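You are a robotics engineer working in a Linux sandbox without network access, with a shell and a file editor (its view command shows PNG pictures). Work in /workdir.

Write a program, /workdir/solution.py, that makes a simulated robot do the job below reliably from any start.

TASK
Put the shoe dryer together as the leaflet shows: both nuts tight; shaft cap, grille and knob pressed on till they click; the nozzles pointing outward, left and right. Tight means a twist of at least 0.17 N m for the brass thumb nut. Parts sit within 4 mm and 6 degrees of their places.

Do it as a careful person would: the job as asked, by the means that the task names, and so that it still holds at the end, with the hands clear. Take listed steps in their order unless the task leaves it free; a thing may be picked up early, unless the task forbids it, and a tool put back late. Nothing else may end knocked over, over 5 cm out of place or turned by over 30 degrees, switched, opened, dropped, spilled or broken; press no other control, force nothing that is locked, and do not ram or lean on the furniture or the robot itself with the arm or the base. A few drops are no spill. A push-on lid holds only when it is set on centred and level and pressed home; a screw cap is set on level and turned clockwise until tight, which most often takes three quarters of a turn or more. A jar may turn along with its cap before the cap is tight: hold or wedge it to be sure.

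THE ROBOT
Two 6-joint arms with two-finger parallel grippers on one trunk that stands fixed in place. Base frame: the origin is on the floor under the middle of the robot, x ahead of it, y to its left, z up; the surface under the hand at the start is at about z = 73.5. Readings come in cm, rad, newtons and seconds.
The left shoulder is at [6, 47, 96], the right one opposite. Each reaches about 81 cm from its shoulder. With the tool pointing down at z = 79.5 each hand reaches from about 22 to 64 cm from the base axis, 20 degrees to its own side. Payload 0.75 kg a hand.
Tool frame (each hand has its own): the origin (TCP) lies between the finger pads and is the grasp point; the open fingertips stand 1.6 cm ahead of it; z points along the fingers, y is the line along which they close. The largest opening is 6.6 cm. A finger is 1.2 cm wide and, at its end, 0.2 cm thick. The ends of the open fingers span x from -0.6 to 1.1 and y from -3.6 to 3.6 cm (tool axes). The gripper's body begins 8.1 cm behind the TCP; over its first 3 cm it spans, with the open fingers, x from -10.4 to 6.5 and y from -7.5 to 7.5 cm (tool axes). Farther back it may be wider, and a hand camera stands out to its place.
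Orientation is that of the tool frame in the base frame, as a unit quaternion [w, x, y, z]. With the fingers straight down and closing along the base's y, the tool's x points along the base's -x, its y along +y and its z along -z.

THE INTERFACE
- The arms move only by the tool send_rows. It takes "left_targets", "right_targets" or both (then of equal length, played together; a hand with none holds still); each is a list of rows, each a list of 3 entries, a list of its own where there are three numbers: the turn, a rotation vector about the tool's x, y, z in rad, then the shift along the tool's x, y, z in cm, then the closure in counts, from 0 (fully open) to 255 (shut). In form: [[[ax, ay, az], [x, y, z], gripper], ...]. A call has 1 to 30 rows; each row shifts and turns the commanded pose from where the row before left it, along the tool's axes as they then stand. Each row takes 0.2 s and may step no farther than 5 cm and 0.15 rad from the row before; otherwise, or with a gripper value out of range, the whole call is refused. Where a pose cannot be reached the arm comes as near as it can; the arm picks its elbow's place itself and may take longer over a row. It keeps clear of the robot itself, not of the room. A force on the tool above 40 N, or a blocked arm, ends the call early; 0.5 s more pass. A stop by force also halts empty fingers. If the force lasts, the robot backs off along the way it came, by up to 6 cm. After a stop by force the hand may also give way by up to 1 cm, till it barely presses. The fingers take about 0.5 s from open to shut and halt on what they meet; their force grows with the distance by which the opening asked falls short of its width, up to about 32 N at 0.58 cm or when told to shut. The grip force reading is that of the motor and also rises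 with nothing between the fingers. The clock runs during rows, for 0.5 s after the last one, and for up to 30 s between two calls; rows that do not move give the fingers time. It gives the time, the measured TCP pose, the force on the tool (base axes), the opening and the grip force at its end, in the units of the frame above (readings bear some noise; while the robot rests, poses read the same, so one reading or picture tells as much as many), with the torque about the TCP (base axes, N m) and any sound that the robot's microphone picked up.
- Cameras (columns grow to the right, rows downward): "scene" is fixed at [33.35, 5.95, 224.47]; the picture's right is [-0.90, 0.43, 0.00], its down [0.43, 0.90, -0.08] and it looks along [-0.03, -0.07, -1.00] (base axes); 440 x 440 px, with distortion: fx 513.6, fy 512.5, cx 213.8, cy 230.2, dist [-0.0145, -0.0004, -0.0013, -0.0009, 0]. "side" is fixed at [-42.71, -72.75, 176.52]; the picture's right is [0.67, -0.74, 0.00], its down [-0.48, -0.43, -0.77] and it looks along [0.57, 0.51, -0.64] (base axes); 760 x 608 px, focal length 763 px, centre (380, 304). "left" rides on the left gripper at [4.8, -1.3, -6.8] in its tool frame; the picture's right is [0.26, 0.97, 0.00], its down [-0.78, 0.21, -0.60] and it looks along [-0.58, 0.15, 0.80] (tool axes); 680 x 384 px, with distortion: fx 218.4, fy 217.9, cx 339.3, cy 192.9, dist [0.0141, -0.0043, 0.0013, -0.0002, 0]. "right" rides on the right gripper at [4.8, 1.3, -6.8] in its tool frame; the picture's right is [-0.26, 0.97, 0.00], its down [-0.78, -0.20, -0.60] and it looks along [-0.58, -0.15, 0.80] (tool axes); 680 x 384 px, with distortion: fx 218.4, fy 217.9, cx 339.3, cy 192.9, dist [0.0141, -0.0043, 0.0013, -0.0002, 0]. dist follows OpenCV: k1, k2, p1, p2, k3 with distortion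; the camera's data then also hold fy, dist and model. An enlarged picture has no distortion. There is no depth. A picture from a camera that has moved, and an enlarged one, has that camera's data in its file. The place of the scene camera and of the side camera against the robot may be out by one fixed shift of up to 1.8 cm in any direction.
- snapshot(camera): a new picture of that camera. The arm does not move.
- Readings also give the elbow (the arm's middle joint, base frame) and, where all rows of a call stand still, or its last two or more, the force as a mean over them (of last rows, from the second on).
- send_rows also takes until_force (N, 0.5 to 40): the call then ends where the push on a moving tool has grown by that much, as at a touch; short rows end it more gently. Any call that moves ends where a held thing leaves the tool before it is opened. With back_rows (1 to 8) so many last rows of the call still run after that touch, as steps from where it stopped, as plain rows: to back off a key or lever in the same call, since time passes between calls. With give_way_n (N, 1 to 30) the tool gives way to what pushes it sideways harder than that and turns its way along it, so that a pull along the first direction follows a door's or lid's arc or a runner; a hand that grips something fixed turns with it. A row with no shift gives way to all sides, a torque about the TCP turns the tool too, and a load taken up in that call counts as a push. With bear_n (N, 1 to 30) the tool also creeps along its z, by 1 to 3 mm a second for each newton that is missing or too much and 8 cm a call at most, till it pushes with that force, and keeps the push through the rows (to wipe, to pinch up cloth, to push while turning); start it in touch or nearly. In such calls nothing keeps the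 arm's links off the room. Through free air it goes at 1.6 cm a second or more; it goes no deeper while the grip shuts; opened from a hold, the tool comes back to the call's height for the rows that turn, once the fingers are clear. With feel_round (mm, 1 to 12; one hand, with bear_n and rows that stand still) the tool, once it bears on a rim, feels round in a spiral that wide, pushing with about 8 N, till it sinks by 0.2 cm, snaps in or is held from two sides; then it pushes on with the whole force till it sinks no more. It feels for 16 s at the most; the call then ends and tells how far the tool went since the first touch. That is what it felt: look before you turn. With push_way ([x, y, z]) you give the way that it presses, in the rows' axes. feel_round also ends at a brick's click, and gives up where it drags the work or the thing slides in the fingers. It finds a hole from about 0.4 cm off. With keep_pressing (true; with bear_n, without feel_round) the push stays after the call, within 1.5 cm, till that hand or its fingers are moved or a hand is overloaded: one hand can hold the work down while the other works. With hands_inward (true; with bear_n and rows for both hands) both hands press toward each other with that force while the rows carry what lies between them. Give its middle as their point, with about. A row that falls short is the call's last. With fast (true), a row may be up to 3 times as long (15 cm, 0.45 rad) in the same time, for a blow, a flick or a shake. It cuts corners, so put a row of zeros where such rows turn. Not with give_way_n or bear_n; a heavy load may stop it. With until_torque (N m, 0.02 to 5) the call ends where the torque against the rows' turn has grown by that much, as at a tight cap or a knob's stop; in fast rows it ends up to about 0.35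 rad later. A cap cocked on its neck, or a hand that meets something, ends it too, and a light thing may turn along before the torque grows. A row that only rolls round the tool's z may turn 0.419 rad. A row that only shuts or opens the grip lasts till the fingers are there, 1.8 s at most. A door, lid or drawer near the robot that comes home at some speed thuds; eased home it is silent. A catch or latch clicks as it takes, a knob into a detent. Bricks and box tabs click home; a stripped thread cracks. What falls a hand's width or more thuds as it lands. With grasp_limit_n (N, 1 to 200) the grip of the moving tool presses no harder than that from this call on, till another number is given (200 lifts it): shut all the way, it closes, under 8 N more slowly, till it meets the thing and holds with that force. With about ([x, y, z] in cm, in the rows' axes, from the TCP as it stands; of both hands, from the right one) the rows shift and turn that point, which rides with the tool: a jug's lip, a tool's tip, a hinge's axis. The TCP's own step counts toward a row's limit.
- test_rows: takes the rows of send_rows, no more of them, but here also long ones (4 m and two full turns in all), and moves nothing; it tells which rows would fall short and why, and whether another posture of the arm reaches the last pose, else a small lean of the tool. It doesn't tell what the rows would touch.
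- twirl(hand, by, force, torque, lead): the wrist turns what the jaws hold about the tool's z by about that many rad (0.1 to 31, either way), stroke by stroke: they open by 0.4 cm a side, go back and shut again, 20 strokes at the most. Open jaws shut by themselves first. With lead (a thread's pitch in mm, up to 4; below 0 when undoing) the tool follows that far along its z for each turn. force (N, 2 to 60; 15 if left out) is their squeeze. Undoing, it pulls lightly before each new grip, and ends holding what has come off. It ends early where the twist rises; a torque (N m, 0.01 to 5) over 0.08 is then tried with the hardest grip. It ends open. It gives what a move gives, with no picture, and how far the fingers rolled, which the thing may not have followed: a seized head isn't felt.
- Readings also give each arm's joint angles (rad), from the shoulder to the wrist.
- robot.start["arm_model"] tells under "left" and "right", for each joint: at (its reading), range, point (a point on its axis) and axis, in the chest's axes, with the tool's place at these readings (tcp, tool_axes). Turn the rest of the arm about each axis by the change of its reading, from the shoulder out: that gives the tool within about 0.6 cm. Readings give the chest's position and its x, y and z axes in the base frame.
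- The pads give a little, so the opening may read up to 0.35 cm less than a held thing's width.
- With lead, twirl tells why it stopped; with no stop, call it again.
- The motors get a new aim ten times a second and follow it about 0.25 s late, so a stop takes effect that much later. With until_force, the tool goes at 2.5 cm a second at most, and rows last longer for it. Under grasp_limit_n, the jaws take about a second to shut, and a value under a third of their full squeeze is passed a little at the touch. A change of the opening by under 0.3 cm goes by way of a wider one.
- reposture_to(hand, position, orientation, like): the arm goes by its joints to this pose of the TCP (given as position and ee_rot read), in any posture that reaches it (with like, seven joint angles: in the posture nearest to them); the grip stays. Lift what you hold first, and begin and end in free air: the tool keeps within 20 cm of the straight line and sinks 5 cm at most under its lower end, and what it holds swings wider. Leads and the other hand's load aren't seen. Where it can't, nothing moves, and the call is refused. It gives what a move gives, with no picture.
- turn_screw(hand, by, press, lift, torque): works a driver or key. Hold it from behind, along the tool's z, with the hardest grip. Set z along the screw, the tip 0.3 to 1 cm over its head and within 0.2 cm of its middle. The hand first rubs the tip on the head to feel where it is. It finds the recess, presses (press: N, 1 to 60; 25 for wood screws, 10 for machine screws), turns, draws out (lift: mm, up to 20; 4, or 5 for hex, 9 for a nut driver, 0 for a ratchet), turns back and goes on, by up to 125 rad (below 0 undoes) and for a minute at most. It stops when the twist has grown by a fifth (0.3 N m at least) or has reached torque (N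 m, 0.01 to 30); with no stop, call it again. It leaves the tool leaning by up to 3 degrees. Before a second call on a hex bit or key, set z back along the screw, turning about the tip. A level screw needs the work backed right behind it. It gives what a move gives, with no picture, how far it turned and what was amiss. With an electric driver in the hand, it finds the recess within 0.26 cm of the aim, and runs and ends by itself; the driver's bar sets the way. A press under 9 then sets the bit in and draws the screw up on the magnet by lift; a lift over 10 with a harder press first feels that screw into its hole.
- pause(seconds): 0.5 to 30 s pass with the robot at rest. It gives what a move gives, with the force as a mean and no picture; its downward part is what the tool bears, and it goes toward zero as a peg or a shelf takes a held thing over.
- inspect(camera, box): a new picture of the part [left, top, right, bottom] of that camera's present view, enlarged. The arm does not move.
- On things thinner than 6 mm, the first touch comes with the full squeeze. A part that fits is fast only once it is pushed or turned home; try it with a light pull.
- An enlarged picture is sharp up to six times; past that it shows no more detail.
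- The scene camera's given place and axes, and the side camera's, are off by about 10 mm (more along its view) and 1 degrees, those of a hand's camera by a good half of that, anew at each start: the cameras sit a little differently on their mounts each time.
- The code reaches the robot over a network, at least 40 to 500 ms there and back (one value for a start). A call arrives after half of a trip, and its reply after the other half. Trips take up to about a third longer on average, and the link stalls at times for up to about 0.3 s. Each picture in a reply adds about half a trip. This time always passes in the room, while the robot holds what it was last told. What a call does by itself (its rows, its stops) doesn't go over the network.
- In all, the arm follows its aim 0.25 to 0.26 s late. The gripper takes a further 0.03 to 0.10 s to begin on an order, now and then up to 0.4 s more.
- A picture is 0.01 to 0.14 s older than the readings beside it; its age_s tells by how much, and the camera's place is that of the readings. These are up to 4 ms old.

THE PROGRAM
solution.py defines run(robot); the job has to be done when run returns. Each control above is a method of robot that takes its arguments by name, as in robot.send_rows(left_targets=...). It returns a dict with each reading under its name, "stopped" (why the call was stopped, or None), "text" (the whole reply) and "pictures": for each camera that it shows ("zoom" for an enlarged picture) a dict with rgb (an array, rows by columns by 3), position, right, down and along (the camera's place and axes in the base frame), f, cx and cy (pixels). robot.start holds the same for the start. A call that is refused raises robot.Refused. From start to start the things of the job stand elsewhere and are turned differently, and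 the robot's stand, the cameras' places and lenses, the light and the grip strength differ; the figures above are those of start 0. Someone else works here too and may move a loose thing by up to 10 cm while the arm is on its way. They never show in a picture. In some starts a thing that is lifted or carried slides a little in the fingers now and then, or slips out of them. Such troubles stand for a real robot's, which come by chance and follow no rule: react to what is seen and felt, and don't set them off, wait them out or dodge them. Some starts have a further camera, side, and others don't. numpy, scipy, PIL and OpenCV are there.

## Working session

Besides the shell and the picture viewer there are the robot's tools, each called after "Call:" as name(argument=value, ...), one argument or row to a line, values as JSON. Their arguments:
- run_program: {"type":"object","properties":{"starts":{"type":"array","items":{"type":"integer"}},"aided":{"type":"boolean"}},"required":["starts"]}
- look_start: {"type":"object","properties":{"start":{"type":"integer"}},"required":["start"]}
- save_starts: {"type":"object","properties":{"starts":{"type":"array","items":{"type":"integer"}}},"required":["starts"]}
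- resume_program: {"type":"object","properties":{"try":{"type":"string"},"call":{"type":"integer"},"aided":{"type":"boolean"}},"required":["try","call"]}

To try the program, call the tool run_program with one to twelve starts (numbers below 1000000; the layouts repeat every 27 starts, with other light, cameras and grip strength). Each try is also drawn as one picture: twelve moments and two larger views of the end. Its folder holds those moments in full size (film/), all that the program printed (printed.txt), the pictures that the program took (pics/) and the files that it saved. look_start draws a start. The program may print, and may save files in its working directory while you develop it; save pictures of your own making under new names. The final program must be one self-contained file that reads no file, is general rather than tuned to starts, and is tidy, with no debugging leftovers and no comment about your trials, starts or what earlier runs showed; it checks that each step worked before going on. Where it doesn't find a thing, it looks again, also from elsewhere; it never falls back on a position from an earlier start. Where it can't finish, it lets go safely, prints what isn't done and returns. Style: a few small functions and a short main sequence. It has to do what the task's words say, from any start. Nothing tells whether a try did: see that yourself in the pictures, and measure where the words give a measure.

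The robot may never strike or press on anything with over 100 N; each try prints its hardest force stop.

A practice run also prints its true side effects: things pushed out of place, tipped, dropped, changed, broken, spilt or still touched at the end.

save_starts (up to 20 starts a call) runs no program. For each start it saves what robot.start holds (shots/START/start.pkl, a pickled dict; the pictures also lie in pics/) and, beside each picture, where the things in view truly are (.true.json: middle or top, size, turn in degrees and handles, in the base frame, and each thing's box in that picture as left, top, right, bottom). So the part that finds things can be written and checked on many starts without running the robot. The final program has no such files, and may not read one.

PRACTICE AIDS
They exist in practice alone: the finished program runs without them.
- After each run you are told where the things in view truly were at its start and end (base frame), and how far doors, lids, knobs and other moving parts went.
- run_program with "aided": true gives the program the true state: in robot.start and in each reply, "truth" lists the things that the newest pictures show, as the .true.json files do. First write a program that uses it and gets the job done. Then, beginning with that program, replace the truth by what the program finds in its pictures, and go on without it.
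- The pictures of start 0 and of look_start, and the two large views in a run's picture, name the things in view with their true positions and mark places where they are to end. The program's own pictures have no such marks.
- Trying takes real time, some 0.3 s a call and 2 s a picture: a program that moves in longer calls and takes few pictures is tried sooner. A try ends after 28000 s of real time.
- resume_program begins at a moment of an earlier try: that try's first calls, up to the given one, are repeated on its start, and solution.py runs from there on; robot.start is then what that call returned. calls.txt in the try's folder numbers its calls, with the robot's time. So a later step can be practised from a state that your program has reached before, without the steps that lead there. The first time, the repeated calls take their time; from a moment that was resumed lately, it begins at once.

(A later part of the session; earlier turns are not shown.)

```bash
cd /workdir && cat src/j_hands.py
```

```text
# ---------------------------------------------------------------- picking up and putting on

TIGHT_TWIST = 0.2
TOUCHES = {"nozzle": 1, "filter": 3, "grille": 3}
ATTEMPTS = {"nozzle": 10, "lid": 3}
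THREAD_ANGLE = 39.0


def unspun(kind, T, like):
    """A round thing's pose T, turned about its axis to be nearest to another."""
    return pose(T[:3, 3], between(like[:3, 2], T[:3, 2]) @ like[:3, :3]) if kind in ROUND else T


def hover_over(thing, tool):
    """The tool drawn back till its fingertips are clear of the thing."""
    return backed(tool, 3.6 - carry(inv(tool) @ thing.T, thing.shape.corners)[:, 2].min())


def belief(view, thing, fit):
    """How well a fit is borne out; a nozzle must also show its colour."""
    points = carry(fit.T, thing.shape.body)
    red, _, blue = view.sample(view.rgb, view.pixels(points)[None])[0].T + 5.0
    orange = (red > 2.1 * blue)[view.free(points)]
    share = orange.mean() if thing.kind == "nozzle" and len(orange) > 5 else 1
    return fit.score * (fit.count >= 40) * min(1, share / 0.75)


def other_ways(bench, thing, T):
    """Poses that a thing seen poorly at T may have instead: a nozzle turned, a small part
    toppled, a tube cocked on its spigot."""
    if thing.shape.radius < 2 and not thing.slot:
        foot = carry(thing.T, thing.shape.corners)[:, 2].min() - TABLE
        ways = [np.eye(4)] + [flat(0, 0, 0, a * DEG) @ tipped(down) for down in FALLEN[thing.kind] for a in range(0, 360, 30)]
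        return [resting(thing.kind, pose(carry(T, thing.shape.middle)) @ S @ pose(-thing.shape.middle), foot) for S in ways]
    if thing.kind == "nozzle" and T[2, 2] > 0.9:
        return [T @ flat(0, 0, 0, a * DEG) for a in range(20, 360, 20)]
    leans = [about_z(a * DEG)[0] * lean * DEG for lean in (10, 20) for a in range(0, 360, 45)]
    cocked = [nudged(thing.T, np.r_[0, 0, 0, lean], carry(thing.T, SPIGOT * UP)) for lean in leans]
    return cocked if "tube" in thing.kind and bench.on_housing(thing) else []


def track(cell, arm, thing, reach, tilt=None, guesses=()):
    """Measure a resting thing's pose from close by; tell whether it was seen."""
    view = cell.screened(arm.look(thing.middle(), thing.shape.radius + reach), thing)
    tilt = tilt or (8 if thing.kind == "nozzle" else 0.7 if thing.T[2, 2] > 0.9 else 2)
    unsure, nearer = doubt((2, 2, 0.3), (tilt, tilt, 15)), unit(view.eye - thing.middle())
    fits = [locate(thing.shape, [view], T, unsure, 0.4) for T in guesses]
    for depth in 0, 0.7, -0.7:
        fits.append(locate(thing.shape, [view], shifted(thing.T, depth * nearer), unsure, reach))
        if fits[-1].score > 0.55:
            break
    fit = max(fits, key=lambda fit: belief(view, thing, fit) + 0.04 * (fit in fits[:len(guesses)]))
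    if belief(view, thing, fit) < 0.6:
        others = [locate(thing.shape, [view], T, unsure, 0.8, 1) for T in other_ways(cell.bench, thing, fit.T)]
        fit = max([fit] + others, key=lambda f: belief(view, thing, f) + 0.08 * (f is fit))
    print("  track", thing.kind, round(belief(view, thing, fit), 2), fit.count, round(fit.score, 2), offset(fit.T, thing.T)[:3], offset(fit.T, thing.T)[3:] / DEG)  #dbg
    show(view, (thing.shape, fit.T))  #dbg
    if belief(view, thing, fit) < 0.37:
        return False
    thing.T = unspun(thing.kind, fit.T, thing.T)
    return True


def swung(arm, angles):
    """The load's poses after turning about the pads by these angles."""
    tool = arm.tool()
    return [nudged(arm.load.T, np.r_[0, 0, 0, a * DEG * tool[:3, 1]], carry(tool, PADS)) for a in angles]


def likeliest(fit, rivals, margin, toll):
    """A fit, unless a rival beats it by a margin and a toll for each radian between them."""
    return max([fit] + rivals, key=lambda f: f.score * min(1, f.count / (0.8 * fit.count + 1)) + margin * (f is fit)
               - toll * norm(offset(f.T, fit.T)[3:]))


def fit_load(arm, view, reach):
    """The load's pose in a view. A filter is seen edge-on, where the score hardly shows that it has turned."""
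    thing, shape, axes = arm.load, arm.load.shape, arm.tool()[:3, :3]
    slips, swings = (0, -5, 5, -10, 10, -16, 16, -23, 23, -30, 30), range(40, 330, 12) if thing.kind in TOP_HEAVY else ()
    if thing.kind == "filter":
        fit = locate(shape, [view], thing.T, doubt((0.2, 0.08, 0.1), 1, axes))
        rivals = [locate(shape, [view], T, doubt((0.35, 0.1, 0.35), (1.5, 5, 1.5), axes)) for T in swung(arm, slips)]
        fit, good = likeliest(fit, rivals, 0.1, 0.2), 0.36
    else:
        fit, good = locate(shape, [view], thing.T, doubt((0.4, 0.15, 0.3), (2, 3, 3), axes), reach), max(0.5, 0.85 * arm.match)
    for least, angles in (good, slips), (0.41, swings):
        if fit.score < least:
            rivals = [locate(shape, [view], T, doubt((1, 0.2, 1), 5, axes), 1.5, 1) for T in swung(arm, angles)]
            fit = likeliest(fit, rivals, 0.08, 0.5 * (shape.radius < 2))
    return fit


def check_hold(cell, arm, view=None, reach=0.6):
    """Measure how the load sits in the fingers; tell by what angle it has turned in them."""
    thing, before = arm.load, arm.load.T
    view = cell.screened(copy.copy(view or arm.look(thing.middle(), thing.shape.radius + 0.6)), thing)
    fit = fit_load(arm, view, reach)
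    print("  hold", round(fit.score, 2), fit.count, arm.width, offset(inv(arm.tool()) @ fit.T, arm.held) * np.r_[1, 1, 1, [1 / DEG] * 3])  #dbg
    show(view, (thing.shape, fit.T))  #dbg
    if fit.score > 0.3:
        thing.T = unspun(thing.kind, fit.T, before)
        arm.held, arm.match = inv(arm.tool()) @ thing.T, fit.score
    angle = norm(offset(thing.T, before)[3:])
    if angle > 22 * DEG:
        raise Trouble(f"the {thing.kind} has swung round in the fingers")
    return angle


def roomy_opening(cell, thing, tool, slacks):
    """The widest of these openings for which there is room round a thing."""
    terrain, tool = cell.bench.terrain(thing), raised(tool, 0.4)
    widths = [opening(thing.kind, slack) for slack in slacks]
    return max((w for w in widths if terrain.clearance(carry(tool, hand_points(w))) >= 0.4), default=opening(thing.kind))


def gripping(cell, thing, grip):
    """The tool's pose for a grip; on a nozzle, with the fingertips well clear of what it rests on."""
    tool, low = thing.T @ grip, max(TABLE - 0.2, carry(thing.T, thing.shape.corners)[:, 2].min())
    floor = low + (0.9 if cell.bench.on_housing(thing) else 0.5) if thing.kind == "nozzle" else 0
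    return raised(tool, max(0, floor - carry(tool, hand_points(opening(thing.kind))[:12])[:, 2].min()))


def reach_for(cell, arm, thing, tool):
    """Bring the open fingers round a thing, watching it on the way; tell whether the grip still suits it."""
    grip, tilt = inv(thing.T) @ tool, 5 if cell.bench.aloft(thing) and not thing.slot else None
    arm.closure = closure_for(roomy_opening(cell, thing, tool, (1.1, 1.45, 1.8)))
    cell.travel(arm, raised(hover_over(thing, tool), 1))
    for look, reach in enumerate((2.0, 1.0, 0.6, 0.6)):
        before = thing.middle()
        if not track(cell, arm, thing, reach, tilt):
            cell.bench.ghosts.append(thing)
            raise Trouble(f"the {thing.kind} is not where it was", thing)
        if norm(offset(thing.T @ grip, tool)[3:]) > 25 * DEG:
            return False
        tool = gripping(cell, thing, grip)
        arm.glide(hover_over(thing, tool))
        if look and norm(thing.middle() - before) < 0.3:
            break
    arm.glide(backed(tool, 1.4), 1.0, until_force=12)
    if arm.ease(tool, 8) > (1.0 if thing.kind in TOP_HEAVY + ("pot",) else 0.6):
        arm.glide(hover_over(thing, arm.tool()), 1.0)
        raise Trouble(f"the fingers do not get round the {thing.kind}")
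    print("  at pick", offset(arm.tool(), tool)[:3])  #dbg
    return True


def pick(cell, arm, thing):
    arm.load, arm.held, arm.match = thing, inv(arm.tool()) @ thing.T, 0.7
    arm.grip(0)
    arm.follow(cell.rising(arm, arm.tool(), 4))
    arm.snapped, arm.balks = False, 0
    check_hold(cell, arm)


def tool_for(cell, arm, goal):
    """The tool's pose that brings the load to the goal, in the handiest of its like turns."""
    kind = arm.load.kind
    turns = range(0, 360, 6) if kind in ROUND else [0, 180] if kind == "filter" else [0]
    tools = np.array([goal @ flat(0, 0, 0, a * DEG) @ inv(arm.held) for a in turns])
    for terrain, lift in ((cell.bench.terrain(arm.load), 0), (cell.bench.terrain(arm.load), 0.8), (None, 0.8)):
        cost = efforts(arm.chain, raised(tools, lift), terrain, opening(kind))
        if cost.min() < np.inf:
            return tools[cost.argmin()]
    return tools[norm(arm.chain.wrist(tools), axis=1).argmin()]


def goal_for(cell, slot, like):
    """The slot's pose, in the one of its equal turns that is nearest to another pose."""
    goals = [cell.bench.housing.T @ slot.place @ flat(0, 0, 0, a) for a in (0, math.pi * (slot.kind == "filter"))]
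    return unspun(slot.kind, min(goals, key=lambda T: norm(T - like)), like)


def tube_under(cell, slot):
    """The tube that a nozzle's slot lies on."""
    return next(cell.bench.fitted(tube) for tube in SLOTS["tube"] if norm((tube.place - slot.place)[:2, 3]) < 1)


def sight_seat(cell, arm, slot):
    """The slot's pose and the load's, measured in one enlarged view."""
    goal = goal_for(cell, slot, arm.load.T)
    rim = raised(goal, slot.rim - slot.place[2, 3])[:3, 3]
    view = arm.look((rim + arm.load.middle()) / 2, arm.load.shape.radius + 1.5 + norm(rim - arm.load.middle()) / 2)
    check_hold(cell, arm, view, 0.3)
    if slot.kind == "nozzle":
        base = tube_under(cell, slot)
        shape, view, unsure, reach = base.shape, cell.screened(view, base), doubt((0.4, 0.4, 0.15), 0.7), 0.8
    else:
        base, (shape, view), unsure, reach = cell.bench.housing, cell.landmark(view), doubt((0.15, 0.15, 0.05), 0.2), 0.3
    fit = locate(shape, [view], base.T, unsure, reach)
    seen = unspun(base.kind, fit.T, base.T) @ inv(base.T) @ goal if fit.score > 0.3 else goal
    print("  seat", round(fit.score, 2), fit.count, offset(seen, goal)[:3], "load off", offset(arm.load.T, seen) * np.r_[1, 1, 1, [1 / DEG] * 3])  #dbg
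    show(view, (shape, fit.T))  #dbg
    if fit.count > 150 and fit.score < 0.2 and slot.kind not in ("nozzle", "lid"):
        raise Trouble(f"the seat of the {slot.kind} is not where it was")
    if fit.count > 100 and fit.score < 0.35 and slot.kind == "nozzle":
        raise Trouble(f"the {base.kind} is not on its spigot", base)
    return seen


def poise(cell, arm, slot, height):
    """Bring the load this high over its slot; tell the slot's pose as it is seen from there."""
    goal = sight_seat(cell, arm, slot)
    for _ in range(3):
        arm.glide(raised(goal, height) @ inv(arm.held), 0.7)
        goal = sight_seat(cell, arm, slot)
        if norm((goal - arm.load.T)[:2, 3]) < 0.7:
            break
    return goal


class Hunch:
    """Where to try next for a seat, beside the place at which it was seen along a line of sight."""

    def __init__(self, sight, kind):
        steps = np.linspace(-0.8, 0.8, 41)
        self.spots, self.aim = np.stack(np.meshgrid(steps, steps), -1).reshape(-1, 2), np.zeros(2)
        error, self.capture = (0.3, 0.3) if kind == "nozzle" else (0.09, 0.16)
        spread = error ** 2 * np.eye(2) + 0.25 ** 2 * np.outer(sight[:2], sight[:2])
        self.odds = (1 + (self.spots @ inv(spread) * self.spots).sum(1) / 4) ** -3

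    def rule_out(self, spot):
        far = norm(self.spots - spot, axis=1) / self.capture
        self.odds *= 1 - 0.6 * np.exp(-far ** 2)
        self.aim = self.spots[np.argmax(self.odds * np.exp(-far / 3))]


def creep(arm, goal, lift, calm, hunch):
    """Lower the load in small steps, steering it over its seat and feeling round; tell whether it went in.
    A nozzle is not slid about, since its tube would rock along."""
    kind, touches, aim = arm.load.kind, 0, hunch.aim
    inside = -0.7 if kind in TOP_HEAVY else -0.4
    for step in range(45):
        miss, push = offset(goal, arm.load.T), arm.force[2] - calm
        height = -miss[2] - lift
        print("     ", step, -miss[:2], round(height, 2), arm.force, miss[3:] / DEG, aim)  #dbg
        if arm.snapped or height < inside:
            return arm.snapped or norm(miss[:2]) < 0.9
        jammed = (touches or push > 5) and norm(arm.force[:2]) > 15 or push > 9 and height > 0.6
        if jammed or touches > TOUCHES.get(kind, 14):
            break
        if push > 5 and height < 0.6:
            inside, touches = inside if touches or kind in TOP_HEAVY else height - 0.22, touches + 1
            hunch.rule_out(-miss[:2])
            aim = aim if kind == "nozzle" else hunch.aim
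        aside, tilt = miss[:2] + aim, miss[3:] - np.clip(miss[3:], -0.6 * DEG, 0.6 * DEG)
        over = touches or height < -0.1 or norm(aside) < 0.08 + 0.004 * step + 0.5 * max(height - 0.2, 0)
        sink = np.interp(push, (2, 5, 8, 11), (-max(0.14, 0.3 * height), -0.04, 0, 0.1)) if over else 0
        arm.nudge(np.r_[0.7 * aside, sink, 0.4 * tilt], arm.load.T[:3, 3])
    return kind in SNAPPING and height < (0.2 if kind == "grille" else -0.2)


def lower(arm, point, level, calm):
    """Take a point of the tool straight down till it clicks or bears on something at about this level."""
    goal = np.r_[carry(arm.tool(), point)[:2], level]
    for _ in range(20):
        miss = goal - carry(arm.tool(), point)
        print("   lower", -miss, arm.force)  #dbg
        if arm.snapped or arm.force[2] - calm > 5 or miss[2] > 0.8:
            break
        aside = 0.7 * (miss[:2] - np.clip(miss[:2], -0.12, 0.12))
        arm.nudge(np.r_[aside, np.clip(0.4 * miss[2], -0.6, -0.15), 0, 0, 0], carry(arm.tool(), point))


def press(cell, arm, level, lift, calm):
    """Push the load down till it clicks or sits; tell whether it is in."""
    thing = arm.load
    if thing.kind == "filter" and check_hold(cell, arm) > 3 * DEG:
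        return False
    lower(arm, arm.held[:3, 3], level, calm)
    for force in range(6, 18 if thing.kind in SNAPPING else 8 if thing.kind in TOP_HEAVY else 14, 2):
        if arm.snapped or thing.kind not in SNAPPING and thing.T[2, 3] < level + 0.25:
            break
        arm.bear(force * UP, arm.held[:3, 3])
        print("   press", force, round(thing.T[2, 3] - level, 2), arm.force, arm.lag / DEG)  #dbg
    if arm.snapped:
        return True
    check_hold(cell, arm)
    print("   in", round(thing.T[2, 3] - level, 2), thing.T[:3, 2])  #dbg
    upright = angle_between(thing.T[:3, 2], UP) < 5 * DEG
    return upright and -0.5 < thing.T[2, 3] - level < np.clip(0.45, 0.33 * lift, 0.6 * lift)


def let_go(cell, arm):
    """Open as wide as there is room, and draw back. The least pull would undo a click, so that push stays on."""
    thing, arm.load = arm.load, None
    if not arm.snapped:
        arm.relax()
    arm.grip(roomy_opening(cell, thing, arm.tool(), [1.1] if thing.kind == "cap" else (1.1, 1.5, 2.0, 2.6)))
    arm.glide(hover_over(thing, arm.tool()), 1.0)
    thing.fast = arm.snapped and thing.kind in SNAPPING


def put_down(cell, arm, goal):
    thing, tool = arm.load, tool_for(cell, arm, goal)
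    goal, arm.snapped = tool @ arm.held, False
    cell.travel(arm, raised(tool, 3))
    check_hold(cell, arm)
    calm = arm.calm()
    arm.glide(raised(goal, 1) @ inv(arm.held), 1.0, until_force=10)
    lower(arm, arm.held[:3, 3], goal[2, 3], calm)
    if thing.T[2, 3] > goal[2, 3] + 1 + arm.balks ** 2:
        arm.balks += 1
        raise Trouble(f"something keeps the {thing.kind} off the table")
    let_go(cell, arm)
    if not track(cell, arm, thing, 1.5):
        raise Trouble(f"the {thing.kind} did not stay where it was put", thing)


def insert(cell, arm, slot):
    """Bring the load to its slot and put it in."""
    lift, hunch = slot.rim - slot.place[2, 3], None
    for attempt in range(ATTEMPTS.get(slot.kind, 7)):
        above = raised(tool_for(cell, arm, cell.bench.housing.T @ slot.place), lift + 3)
        if not attempt or norm((above - arm.tool())[:3, 3]) > 1.5:
            cell.travel(arm, above)
        if slot.kind != "lid" and not cell.keep_sight(arm):
            continue
        goal, calm = poise(cell, arm, slot, lift + 0.8), arm.calm()
        hunch = hunch or Hunch(unit((goal - arm.camera())[:3, 3]), slot.kind)
        cell.calibration.doubt_housing(0.1, 0.2 * DEG)
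        if creep(arm, goal, lift, calm, hunch) and press(cell, arm, goal[2, 3], lift, calm):
            return
        arm.glide(raised(arm.tool(), goal[2, 3] + lift + 3 - arm.load.T[2, 3]), 0.7)
    raise Trouble(f"the {slot.kind} does not go in", tube_under(cell, slot) if slot.kind == "nozzle" else None)


def confirm(cell, arm, thing, slot):
    """Look at a thing that should be in its slot, and note it as fitted if it is; tell whether it was seen."""
    if slot.kind != "lid":
        cell.sight_housing(arm, 3)
    goal = goal_for(cell, slot, thing.T)
    guesses = [goal @ flat(0, 0, 0, a * DEG) for a in ((0, -10, 10, -22, 22) if slot.kind == "nozzle" else [0])]
    if not thing.fast and not track(cell, arm, thing, 1.0, 2.5, guesses):
        return False
    goal = goal_for(cell, slot, thing.T)
    miss = offset(thing.T, goal, thing.shape.middle)
    print("  FINAL", thing.kind, thing.fast, miss * np.r_[1, 1, 1, [1 / DEG] * 3])  #dbg
    sits = norm(miss[:2]) < 0.8 and miss[2] < 0.5 and abs(miss[3:]).max() < 4.5 * DEG
    if thing.fast or sits:
        thing.slot, thing.T = slot, goal
    elif norm(miss[:2]) < 0.8:
        thing.T[2, 3] = max(thing.T[2, 3], goal[2, 3])
    return True


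def mount(cell, arm, slot):
    """Fit the load into its slot, let go and see that it sits."""
    thing = arm.load
    insert(cell, arm, slot)
    let_go(cell, arm)
    if not confirm(cell, arm, thing, slot):
        raise Trouble(f"the {thing.kind} is not to be seen in its place", thing)
    if not thing.slot:
        raise Trouble(f"the {thing.kind} does not sit right")


def push_home(cell, thing):
    """Press a seated part with the shut fingertips till it clicks."""
    top, before = thing.shape.corners[:, 2].max(), thing.T
    arm, tool = cell.approach(gazes(carry(thing.T, top * UP), [0]) @ pose(-TIPS), 0, thing)
    if not cell.keep_sight(arm):
        return
    arm.glide(raised(thing.T @ inv(before) @ tool, 1), 0.7)
    arm.glide(raised(thing.T @ inv(before) @ tool, 0.7))
    arm.snapped = False
    lower(arm, TIPS, thing.T[2, 3] + top, arm.calm())
    for force in range(6, 32, 2):
        if not arm.snapped:
            arm.bear(force * UP, TIPS)
            print("   push", force, carry(arm.tool(), TIPS) - carry(thing.T, top * UP), arm.force)  #dbg
    arm.relax()
    arm.glide(raised(arm.tool(), 3), 1.0)
    thing.fast = arm.snapped
    if not thing.fast:
        thing.slot = None
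        raise Trouble(f"the {thing.kind} does not click")


def nut_pose(cell, nut):
    """Where a nut should be on its stud after the turns that it has had."""
    return raised(goal_for(cell, nut.slot, nut.T), -THREAD * min(1, nut.turned / THREAD_ANGLE))


def wrench(arm, place, idle):
    """Twist on in small steps with the hardest grip, stopping if the fingers slip; tell the twist that the nut stood."""
    arm.grip(0)
    aim, width, peak, firm = arm.q, arm.width, 0.0, arm.q[5]
    for _ in range(14):
        print("    wrench", round(arm.q[5], 3), "twist", round(arm.twist, 2), "idle", round(idle, 2), arm.force, arm.width)  #dbg
        twist = arm.twist - max(idle, 0.02)
        peak, firm = max(peak, twist), firm if peak > 0.15 else arm.q[5]
        slipping = peak > 0.15 and twist < peak - 0.08 or arm.q[5] > firm + 0.2 or abs(arm.width - width) > 0.08
        if peak > 0.26 or slipping:
            break
        last, aim = aim, arm.pivoted(aim + np.eye(6)[5] * (0.1 if twist < 0.13 else 0.05), PADS, place)
        arm.lead(aim - last)
    return peak


def stroke(arm, nut, angle):
    """Grip the nut, turn it by up to this angle and open; tell whether it proved tight."""
    place, first = nut.T[:3, 3], arm.q[5]
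    arm.sweep(first + 0.1, PADS, place)
    idle, stopped = arm.twist, None
    arm.grip(2.0)
    if arm.width > 2.2:
        if nut.turned < 7:
            arm.nudge(np.array([0, 0, -0.12, 0, 0, 0]), place)
        stopped = arm.sweep(first + angle, PADS, place, until_torque=0.12)
    print("   stroke", round(nut.turned, 1), "twist", round(arm.twist, 2), "idle", round(idle, 2), arm.force, arm.width, str(stopped)[:70])  #dbg
    tight = "torque" in (stopped or "") and wrench(arm, place, idle) > TIGHT_TWIST
    nut.turned += arm.q[5] - first - 0.1
    arm.grip(3.8)
    return tight


def tighten(cell, nut):
    """Run a nut down in strokes till it proves tight twice in a row."""
    top, nut.T, proofs = goal_for(cell, nut.slot, nut.T), nut_pose(cell, nut), 0
    cost, side, tool, angle = cell.bench.strokes(top, cell.bench.terrain(nut))
    if cost == np.inf:
        raise Trouble("no hand gets over the nut")
    print("TIGHTEN", side, round(cost, 1), angle, tool[:3, 2])  #dbg
    arm = cell.use(side)
    reach_for(cell, arm, nut, tool)
    first = arm.q[5]
    for _ in range(math.ceil(46 / angle) + 8):
        proofs = proofs + 1 if stroke(arm, nut, angle) else 0
        arm.sweep(first, PADS, nut.T[:3, 3])
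        if proofs == 2 or not track(cell, arm, nut, 0.5):
            break
        centred = shifted(tool, (nut.T - top)[:3, 3] * (1, 1, 0))
        print("   nut", offset(nut.T, nut_pose(cell, nut))[:3], "tool", offset(arm.tool(), centred, PADS) * np.r_[1, 1, 1, [1 / DEG] * 3])  #dbg
        for _ in range(3):
            if norm(offset(arm.tool(), centred, PADS) * (1, 1, 1, 7, 7, 7)) > 0.4:
                arm.glide(centred, 0.5)
    arm.glide(hover_over(nut, arm.tool()), 1.0)
    cell.calibration.doubt_housing(0.3, 1 * DEG)
    cell.sight_housing(arm, 3)
    seat = raised(goal_for(cell, nut.slot, nut.T), -THREAD)
    if not track(cell, arm, nut, 1.0, 0.7, [seat]):
        raise Trouble("the nut is not on its stud", nut)
    print("  TIGHT", proofs, round(nut.turned, 1), offset(nut.T, seat)[:3])  #dbg
    nut.fast = proofs == 2 and (nut.T[2, 3] < seat[2, 3] + 0.4 or nut.turned > 0.85 * THREAD_ANGLE)
    nut.T = seat
    if not nut.fast:
        raise Trouble("the nut is not tight yet")


def tug(cell, site):
    """Slide the housing to the site by one of its walls."""
    housing = cell.bench.housing
    site = pose(site[:3, 3], housing.T[:3, :3])
    move = cell.bench.tugs(site, cell.bench.terrain())
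    if move.cost == np.inf:
        raise Trouble("no hand gets at the housing's wall")
    arm, grip = cell.use(move.side), inv(housing.T) @ move.pick
    arm.closure = closure_for(2.2)
    cell.travel(arm, backed(move.pick, 5))
    if not cell.keep_sight(arm):
        raise Trouble("the housing is not where it was")
    arm.glide(backed(housing.T @ grip, 3))
    if arm.ease(housing.T @ grip, 8) < 0.7:
        arm.grip(0)
        grip = inv(housing.T) @ arm.tool()
        arm.glide(site @ grip, 1.0)
        print("  tugged", offset(arm.tool(), site @ grip) * np.r_[1, 1, 1, [1 / DEG] * 3], arm.force, arm.reply["stopped"])  #dbg
        arm.relax()
        cell.calibration.doubt_housing(1.5, 6 * DEG, arm.tool() @ inv(grip))
        cell.shift_housing(cell.calibration.housing())
        arm.grip(2.2)
    arm.glide(backed(arm.tool(), 5))
    cell.study_housing(move.side)
```

```bash
cd /workdir && cat src/k_job.py
```

```text
# ---------------------------------------------------------------- the job

def carry_out(cell, move):
    if move.cost == np.inf:
        raise Trouble("there is no way to get at the part")
    print("MOVE", move.thing.kind, move.side, bool(move.slot), round(move.cost, 1), move.pick[:3, 3], move.pick[:3, 2], move.goal[:3, 3])  #dbg
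    arm = cell.use(move.side)
    if move.slot and move.slot.kind == "lid":
        cell.travel(arm, raised(move.goal @ inv(move.thing.T) @ move.pick, 5))
        cell.keep_sight(arm)
    if not reach_for(cell, arm, move.thing, move.pick):
        return
    pick(cell, arm, move.thing)
    if move.slot:
        mount(cell, arm, move.slot)
    else:
        put_down(cell, arm, move.goal)


def free_hands(cell):
    """Set down whatever is held."""
    for arm in cell.arms.values():
        if arm.load:
            put_down(cell, arm, cell.bench.parking(arm.load, arm.chain, arm.held))
        elif arm.width < 1.5:
            arm.grip(1.8)


def look_for_lost(cell, thing, slot):
    """Look from close by for a thing that was lost over the housing: in its slot, then beside it."""
    bench, place, slot, thing.slot = cell.bench, thing.middle(), thing.slot or slot, None
    bench.things = [other for other in bench.things if other is not thing]
    over = box_gaps(bench.housing.T, place[None, :2])[0] < 2 and thing.T[2, 3] > TABLE + 0.3
    if over and slot and slot.kind == thing.kind:
        thing.T = goal_for(cell, slot, thing.T)
        if confirm(cell, cell.peer(thing.middle(), np.array([6, 9, 13]) + thing.shape.radius), thing, slot):
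            return bench.things.append(thing)
    if thing.kind == "lid":
        cell.find_lid()
    elif over:
        level = FEET + (DECK if bench.fitted(SLOTS["lid"][0]) else 0.55)
        arm = cell.peer(np.r_[place[:2], TABLE + level], (14, 18, 24))
        cell.scan(arm, thing.kind, (bench.housing.middle(), 15), level)


def recover(cell, lost, slot, afresh):
    """After trouble: empty the hands, and find out where everything is."""
    free_hands(cell)
    while lost:
        look_for_lost(cell, lost.pop(), slot)
    cell.take_stock(afresh)


def persist(cell, step, done, slot=None):
    """Repeat a step till it is done."""
    troubles, lost, shaken = 0, [], False
    for _ in range(30):
        try:
            if shaken:
                recover(cell, lost, slot, troubles % 3 == 0)
            if done():
                return
            shaken = False
            cell.bench.furnish()
            step()
        except Trouble as trouble:
            print("Trouble:", trouble)
            troubles, shaken = troubles + 1, True
            lost += [trouble.lost] if trouble.lost else []
            cell.bench.failed += [cell.arms[cell.busy].tool()] if cell.busy else []
            if troubles > 11:
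                raise
    raise Trouble("the parts keep being in each other's way")


def bring_in_reach(cell):
    """Clear a way and slide the housing to where the arms can do every step."""
    bench = cell.bench
    for kind in GRIPS:
        for _ in range(bench.missing(kind)):
            cell.search(kind)
    site = bench.best_site()
    bench.reserved = bench.swept(site)
    print("SITE", bench.housing.T[:3, 3], site[:3, 3])  #dbg

    def step():
        way = [thing for thing in bench.loose() if bench.in_path(site, carry(thing.T, thing.shape.corners))]
        carry_out(cell, cheapest(bench.aside(thing, []) for thing in way)) if way else tug(cell, site)

    persist(cell, step, lambda: norm((bench.housing.T - site)[:2, 3]) < 1.5)
    bench.reserved = []


def is_done(bench, slot):
    thing = bench.fitted(slot)
    return thing is not None and (thing.fast or slot.kind not in SNAPPING + ("nut",))


def fill(cell, slot):
    """Get a slot's part in and fast, after seeing to any of an earlier step that has come loose."""
    earlier = itertools.takewhile(lambda slots: all(other is not slot for other in slots), SLOTS.values())
    earlier = list(itertools.chain(*earlier))

    def step():
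        for other in earlier:
            if not is_done(cell.bench, other):
                return fill(cell, other)
        if cell.bench.fitted(slot):
            return (tighten if slot.kind == "nut" else push_home)(cell, cell.bench.fitted(slot))
        if not cell.bench.loose(slot.kind):
            cell.take_stock()
        if not cell.bench.loose(slot.kind):
            cell.search(slot.kind)
        move = cell.bench.next_move(slot)
        carry_out(cell, move)
        if move.slot is not slot:
            move.thing.slot = None

    persist(cell, step, lambda: is_done(cell.bench, slot), slot)
    print("== done", slot.kind, "call", cell.robot.n, "cpu", round(time.process_time()), "wall", round(time.time() - T0))  #dbg


def review(cell):
    """See from above that no nozzle has been brushed since it was put on; look closer at any that seems so."""
    bench, view = cell.bench, cell.overview()
    housing = cell.fit_housing(view, 0, ON_TABLE).T
    for slot in SLOTS["nozzle"]:
        nozzle, T = bench.fitted(slot), housing @ slot.place
        view.blockers = [hull for thing in bench.things if thing is not nozzle for hull in thing.hulls()]
        fit = locate(nozzle.shape, [view], T, doubt((1, 1, 0.1), (1, 1, 15)), 1.0)
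        print("  REVIEW", round(fit.score, 2), offset(fit.T, T) * np.r_[1, 1, 1, [1 / DEG] * 3])  #dbg
        if fit.score < 0.25 or abs(offset(fit.T, T)[5]) > 4 * DEG:
            look_for_lost(cell, nozzle, slot)
            fill(cell, slot)


def stand_down(cell):
    """Leave the hands empty and clear, as far as that can be done."""
    for step in (free_hands, free_hands, lambda cell: cell.use(None)):
        try:
            step(cell)
        except (Trouble, ValueError, cell.robot.Refused) as trouble:
            print("Trouble:", trouble)


def run(robot):
    cell = Cell(robot)
    try:
        cell.start()
        save(cell, "survey")  #dbg
        bring_in_reach(cell)
        for slots in SLOTS.values():
            for slot in cell.bench.in_order(slots):
                fill(cell, slot)
        review(cell)
    except (Trouble, ValueError, robot.Refused) as trouble:
        import traceback; traceback.print_exc(file=sys.stdout)  #dbg
        print("Stopped:", trouble)
    stand_down(cell)
    undone = [slot.kind for slot in ALL_SLOTS if not is_done(cell.bench, slot)]
    print("Not done: " + ", ".join(undone) if undone else "The shoe dryer is put together.")
```

```bash
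cd /workdir && cat src/h_bench.py
```

```text
# ---------------------------------------------------------------- planning moves

Slot = collections.namedtuple("Slot", "kind place rim")
SLOTS = {  # each part's place on the housing, and the height at which it first meets its seat
    "fan": [Slot("fan", flat(0, 0, 1.8), 4.75)],
    "cap": [Slot("cap", flat(0, 0, 4.0), 4.75)],
    "filter": [Slot("filter", flat(x, y, 0.6, math.pi / 2), 3.4) for x, y in GUIDES],
    "pot": [Slot("pot", flat(x, y, 0.6), 1.5) for x, y in RINGS],
    "lid": [Slot("lid", flat(0, 0, RIM), 7.85)],
    "nut": [Slot("nut", flat(x, y, DECK + THREAD), 7.85) for x, y in STUDS],
    "grille": [Slot("grille", flat(0, 0, DECK - 0.28), DECK)],
    "knob": [Slot("knob", flat(*TIMER, DECK), 7.3)],
    "tube": [Slot("long tube" if y > 0 else "short tube", flat(x, y, DECK), 8.6) for x, y in SPIGOTS],
    "nozzle": [Slot("nozzle", flat(x, y, z - SPIGOT, math.pi * (x < 0)), z)
               for x, y in SPIGOTS for z in [DECK + (14.2 if y > 0 else 8.2)]],
}
ALL_SLOTS = [slot for slots in SLOTS.values() for slot in slots]
Move = collections.namedtuple("Move", "cost thing side pick goal slot")
NO_MOVE = Move(np.inf, None, None, None, None, None)


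def cheapest(moves):
    return min(moves, key=lambda move: move.cost, default=NO_MOVE)


def tippy(kind, T):
    """A cost for setting a thing down so that it may topple or roll."""
    return TIPPY.get(kind, 0) if T[2, 2] > 0.9 else 4 * (kind == "nut")


def box_gaps(T, points):
    """How far the points lie outside the footprint of a housing at T."""
    local = abs((points - T[..., None, :2, 3]) @ T[..., :2, :2]) - (13.5, 7.5)
    return norm(np.maximum(local, 0), axis=-1) + np.minimum(local.max(-1), 0)


class Bench:
    """What stands where, and how it can be moved."""

    def __init__(self, chains):
        self.chains, self.things, self.reserved, self.failed, self.ghosts = chains, [], [], [], []
        self.ground, self.table = np.full(Terrain.SIZE, TABLE - 0.1, np.float32), np.zeros(Terrain.SIZE, bool)
        self.grid = table_grid(Terrain.CELL, *[(a + 0.1, a + Terrain.CELL * n) for a, n in zip(Terrain.LOW, Terrain.SIZE)])

    def all(self, kind):
        return [thing for thing in self.things if thing.kind == kind]

    def loose(self, kind=None):
        return [t for t in self.things if t.kind in GRIPS and t.slot is None and kind in (None, t.kind)]

    def missing(self, kind):
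        return KINDS[kind].count - len(self.all(kind))

    @property
    def housing(self):
        return self.all("housing")[0]

    def fitted(self, slot):
        return next((thing for thing in self.things if thing.slot is slot), None)

    def on_housing(self, thing):
        return box_gaps(self.housing.T, thing.middle()[None, :2])[0] < 0.5

    def aloft(self, thing):
        """Whether a thing lies on the housing or, being the lid, on anything else."""
        return self.on_housing(thing) or thing.kind == "lid" and thing.T[2, 3] > TABLE + 0.6

    def hear(self, snapped, place):
        """Note that the snap-on part nearest to a place has gone home, or come off."""
        thing = min((t for t in self.things if t.kind in SNAPPING), key=lambda t: norm(t.middle() - place), default=None)
        if thing and thing.slot:
            thing.fast = snapped

    def furnish(self):
        """Add the filters' stand, and lift what stands on the rack or seems sunk in the table."""
        filters = self.all("filter")
        if len(filters) == 2 and not self.all("stand") and norm(filters[0].middle() - filters[1].middle()) < 6:
            x, y, _ = (filters[0].middle() + filters[1].middle()) / 2
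            self.things.append(Thing("stand", flat(x, y, TABLE, yaw_of(filters[0].T))))
        for thing in self.loose():
            thing.T = max(thing.T, resting(thing.kind, thing.T, 0), key=lambda T: T[2, 3])
        for rack, thing in itertools.product(self.all("rack"), self.loose()):
            if (abs(carry(inv(rack.T), thing.T[:3, 3])) < (12.9, 2.7, 2)).all() and thing.T[2, 2] > 0.98:
                thing.T[2, 3] = TABLE + 0.8

    def terrain(self, *without):
        hulls = [hull for thing in self.things if thing not in without for hull in thing.hulls()]
        return Terrain(self.ground, PLATFORM.hulls + hulls, self.failed)

    def options(self, kind, T, terrain, extra=0):
        return {side: best_turns(chain, kind, T, terrain, extra) for side, chain in self.chains.items()}

    def seatings(self, kind, goal, terrain, extra=0):
        """Per arm, the cost of seating a part with each grip."""
        return {side: cost + seating_costs(kind) for side, (cost, _) in self.options(kind, goal, terrain, extra).items()}

    def strokes(self, T, terrain):
        """The best way to spin a nut at T: its cost, the arm, the tool's first pose and the free angle."""
        spins, ways = np.linspace(-2.7, 2.7, 19), []
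        for (side, chain), lean in itertools.product(self.chains.items(), (0, 3, 6)):
            x, y, _ = T[:3, 3] - chain.shoulder
            axis = pose(T[:3, 3] + 0.65 * UP, about_z(math.atan2(y, x)) @ about_y(-lean * DEG) @ DOWNWARD)
            tools = np.array([axis @ flat(0, 0, 0, spin) @ pose(-PADS) for spin in spins])
            cost = efforts(chain, tools, terrain, 3.8)
            ways += [(cost[k:k + n + 1].mean() + lean / 2 + 20 / n, side, tools[k], spins[k + n] - spins[k])
                     for n in (13, 10, 7, 4) for k in range(len(spins) - n)]
        return min(ways, key=lambda way: way[0])

    def joined(self, thing, picks, puts, goal, slot=None):
        moves = []
        for side, (cost, tools) in picks.items():
            best = np.argmin(cost + puts[side])
            moves.append(Move(cost[best] + puts[side][best], thing, side, tools[best], goal, slot))
        return cheapest(moves)

    def direct(self, thing, slot, terrain):
        goal = self.housing.T @ slot.place
        return self.joined(thing, self.options(thing.kind, thing.T, terrain),
                           self.seatings(thing.kind, goal, terrain), goal, slot)

    def relay(self, thing, slot, terrain):
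        """The best move to a free seat, in any turn, from which the thing can go on to the slot."""
        kind, moves = thing.kind, []
        picks, seats = self.options(kind, thing.T, terrain), self.seatings(kind, self.housing.T @ slot.place, terrain)
        for other, yaw in itertools.product(ALL_SLOTS, range(0, 360, 45) if kind == "nozzle" else [0]):
            stop = other._replace(place=other.place @ flat(0, 0, 0, yaw * DEG))
            if other.kind == kind and not self.fitted(other) and norm(self.housing.T @ stop.place - thing.T) > 0.6:
                puts = self.seatings(kind, self.housing.T @ stop.place, terrain)
                move = self.joined(thing, picks, puts, self.housing.T @ stop.place, stop)
                moves.append(move._replace(cost=move.cost + min((puts[side] + seats[side]).min() for side in SIDES)))
        return cheapest(moves)

    def free_spots(self, thing, terrain, shun):
        """Roomy places on the table within easy reach, with what speaks against each."""
        bare = (terrain.levels[0] < TABLE) & self.table
        for T in self.reserved:
            bare &= box_gaps(T, self.grid[..., :2]) > 1.5
        room = Terrain.CELL * cv2.distanceTransform(bare.astype(np.uint8), cv2.DIST_L2, 3)[::8, ::8]
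        places = self.grid[::8, ::8]
        room = room - norm(thing.shape.corners[:, :2], axis=1).max()
        far = np.min([norm(places - chain.shoulder, axis=2) for chain in self.chains.values()], 0)
        cost = 6 / room.clip(0.1, 6) + 0.15 * np.maximum(far - 60, 0) + 0.3 * np.maximum(27 - places[..., 0], 0)
        cost[(room < 1.0) | (abs(places[..., 1]) > 54) | (far > 72)] = np.inf
        for place in shun:
            cost += 0.5 * np.maximum(16 - norm(places[..., :2] - place[:2], axis=2), 0)
        while np.isfinite(cost.min()):
            best = np.unravel_index(cost.argmin(), cost.shape)
            yield cost[best], places[best]
            cost[norm(places - places[best], axis=2) < 6] = np.inf

    def detour(self, thing, goals, terrain, shun=()):
        """The best move to a spot on the table from which the thing can go on to one of the goals."""
        kind, moves = thing.kind, []
        picks = self.options(kind, thing.T, terrain)
        if not any(np.isfinite(cost).any() for cost, _ in picks.values()):
            return NO_MOVE
        seats = [self.seatings(kind, goal, terrain) for goal in goals]
        for against, place in itertools.islice(self.free_spots(thing, terrain, shun), 24 if kind != "nozzle" else 9):
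            for rest in rests_of(kind):
                T = resting(kind, shifted(rest, place), 0)
                puts = {side: cost for side, (cost, _) in self.options(kind, T, terrain).items()}
                move = self.joined(thing, picks, puts, T)
                onward = min((puts[side] + seat[side]).min() for side in SIDES for seat in seats)
                moves.append(move._replace(cost=move.cost + against + min(onward, 30 - 11 * T[2, 2]) + tippy(kind, T)))
        return cheapest(moves)

    def parking(self, thing, chain, held):
        """Where a held thing can be set down; if need be, just as it hangs in the hand."""
        terrain = self.terrain(thing)
        spots = [(against + tippy(thing.kind, rest), resting(thing.kind, shifted(rest, place), 0))
                 for against, place in itertools.islice(self.free_spots(thing, terrain, ()), 16)
                 for rest in rests_of(thing.kind)]
        spots += [(against + 25, resting(thing.kind, pose(spot[:3, 3], about_z(yaw * DEG) @ DOWNWARD @ held[:3, :3]), 0.6))
                  for against, spot in spots[::len(rests_of(thing.kind))] for yaw in range(0, 360, 45)]
        turns = np.array([flat(0, 0, 0, a * DEG) for a in (range(0, 360, 12) if thing.kind in ROUND else [0])])
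        return min(spots, key=lambda s: s[0] + efforts(chain, s[1] @ turns @ inv(held), terrain, opening(thing.kind)).min())[1]

    def goals(self, kind):
        base = self.reserved[-1] if self.reserved else self.housing.T
        return [base @ slot.place for slot in ALL_SLOTS if slot.kind == kind]

    def blocker(self, thing, goal, spared):
        """A loose thing that is in the way of picking this one up, or of seating it."""
        def possible(without):
            terrain = self.terrain(thing, *without)
            picks = self.options(thing.kind, thing.T, terrain)
            seats = [np.zeros(1)] if goal is None else self.seatings(thing.kind, goal, terrain).values()
            return min(cost.min() for cost, _ in picks.values()) + min(cost.min() for cost in seats) < 22

        ends = [thing.middle()] + ([] if goal is None else [goal[:3, 3]])
        others = sorted((t for t in self.loose() if t not in spared and t.kind not in ("lid", "filter")),
                        key=lambda t: min(norm(t.middle() - end) for end in ends))[:8]
        if possible([]) or not possible(others):
            return None
        return next((t for t in others if possible([t])), None) or next(
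            t for k, t in enumerate(others) if possible(others[:k + 1]))

    def aside(self, thing, shun, spared=()):
        """The next move toward getting a thing out of the way."""
        move = self.detour(thing, self.goals(thing.kind), self.terrain(thing), shun)
        other = None if move.cost < np.inf or len(spared) > 3 else self.blocker(thing, None, [thing, *spared])
        return self.aside(other, [thing.middle(), *shun], [thing, *spared]) if other else move

    def next_move(self, slot, brushed=()):
        """The next move toward filling a slot; if need be, one that brushes other loose parts."""
        goal, things = self.housing.T @ slot.place, self.loose(slot.kind)
        terrains = {thing: self.terrain(thing, *brushed) for thing in things}
        move = cheapest(self.direct(thing, slot, terrains[thing]) for thing in things)
        if move.cost < 16:
            return move
        staged = cheapest(self.relay(thing, slot, terrains[thing]) for thing in things)
        if slot.kind not in TIPPY or staged.cost > 30:
            staged = cheapest([staged] + [self.detour(thing, [goal], terrains[thing]) for thing in things])
        if min(move.cost, staged.cost - 3) < 30:
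            return move if move.cost < staged.cost + 3 else staged
        for thing in things:
            other = None if brushed else self.blocker(thing, goal, [thing])
            aside = self.aside(other, [thing.middle(), goal[:3, 3]], [thing]) if other else NO_MOVE
            if aside.cost < np.inf:
                return aside
        near = [t for t in self.loose() if min(norm(t.middle() - thing.middle()) for thing in things) < 9]
        best = cheapest([move, staged])
        return best if best.cost < np.inf or brushed else self.next_move(slot, near)

    def in_order(self, slots):
        """Those far from the arm that brings the parts first, and of these the low ones."""
        y = sum(thing.T[1, 3] for thing in self.loose(slots[0].kind))
        shoulder = self.chains["left" if y > 0 else "right"].shoulder
        return sorted(slots, key=lambda s: (-norm((self.housing.T @ s.place)[:2, 3] - shoulder[:2]) // 8, s.rim))

    def toil(self, T, picks, cramps):
        """About what the job costs with the housing at T, given the costs of each pick and of each slot's tightness."""
        total = sum(min(self.strokes(T @ slot.place, None)[0], 60) for slot in SLOTS["nut"])
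        for slot, cramp in zip(ALL_SLOTS, cramps):
            seats = self.seatings(slot.kind, T @ slot.place, None, cramp)
            direct = [(picks[thing][side][0] + seats[side]).min() for thing in self.loose(slot.kind) for side in SIDES]
            staged = min(seats[side].min() for side in SIDES) + (30 if slot.kind == "lid" else 12)
            total += 0.5 * min(*direct, staged, 100)
        return total

    def tugs(self, T, terrain):
        """The best way to slide the housing to T by the wall that leads."""
        way = (self.housing.T[:3, :3].T @ (T[:3, 3] - self.housing.T[:3, 3]))[:2]
        walls, moves = np.array([13.3, 7.3]), []
        front = np.argmax(abs(way) / walls)
        along = np.eye(2)[1 - front]
        for aside in (0, -1.3, 1.3, -2.6, 2.6):
            place = np.clip(way * walls[front] / abs(way[front]) + aside * along, 2 * along - walls, walls - 2 * along)
            grips = np.array([pinch(WALL, (*place, WALL.heights[0]), (turns + (1 - front) / 2) * math.pi, lean * DEG)
                              for turns in (0, 1) for lean in range(-50, 51, 10)])
            for side, chain in self.chains.items():
                cost = efforts(chain, self.housing.T @ grips, terrain, 2.2) + efforts(chain, T @ grips, None, 2.2)
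                tool = self.housing.T @ grips[cost.argmin()]
                moves.append(Move(cost.min() + 2 * abs(aside), self.housing, side, tool, T, None))
        return cheapest(moves)

    def swept(self, T):
        return [shifted(self.housing.T, k * (T - self.housing.T)[:3, 3]) for k in np.linspace(0, 1, 9)]

    def in_path(self, T, points):
        gaps = box_gaps(np.array(self.swept(T)), points[:, :2]).min(1)
        return gaps[1:].min() < min(gaps[0] - 0.1, 1.5)

    def best_site(self):
        """Where the housing should stand so that the arms can do every step."""
        start, fixed = self.housing.T, self.terrain(*self.loose(), *self.all("stand"))
        clear = self.terrain(self.housing, *self.loose(), *self.all("stand"))
        picks = {thing: self.options(thing.kind, thing.T, clear) for thing in self.loose()}
        box = Terrain(np.zeros_like(self.ground), self.housing.hulls())
        cramps = [crowding(start @ slot.place @ grips_of(slot.kind), box, opening(slot.kind)) for slot in ALL_SLOTS]
        clutter = self.grid[::3, ::3][((self.ground > TABLE + 1) | ~self.table)[::3, ::3]]
        clutter = clutter[norm(clutter - start[:3, 3], axis=1) < 45]
        outlines = {t: carry(t.T, np.r_[t.shape.corners, t.shape.edges[::2, :3]]) for t in self.things if t is not self.housing}
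        sites = []
        for dx, dy in itertools.product(np.arange(-24, 4, 2), np.arange(-18, 24, 2)):
            T = shifted(start, (dx, dy, 0))
            way = [t for t, points in outlines.items() if self.in_path(T, points)]
            if math.hypot(dx, dy) > 3 and all(t.kind in ROUND + ("nozzle",) for t in way) and not self.in_path(T, clutter):
                cost = 1 + 0.05 * math.hypot(dx, dy) + 2.5 * len(way) + 0.3 * self.tugs(T, fixed).cost
                sites += [(cost + self.toil(T, picks, cramps), T)] if cost < np.inf else []
        sites = sorted(sites, key=lambda site: site[0])[:14] + [(self.toil(start, picks, cramps), start)]
        return min(sites, key=lambda site: site[0] + self.shut_in(site[1]))[1]

    def shut_in(self, T):
        """A penalty for loose things that the closed housing at T would keep from being picked up."""
        hulls = [h for t in self.all("rack") for h in t.hulls()] + [h.moved(T) for h in SHAPES["closed housing"].hulls]
        terrain = Terrain(self.ground, PLATFORM.hulls + hulls)
        near = [t for t in self.loose() if t.kind != "filter" and box_gaps(T, t.middle()[None, :2])[0] < 16
                and not self.in_path(T, carry(t.T, t.shape.corners))]
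        costs = [min(cost.min() for cost, _ in self.options(t.kind, t.T, terrain).values()) for t in near]
        return sum(np.clip(cost - 5, 0, 40) for cost in costs)
```

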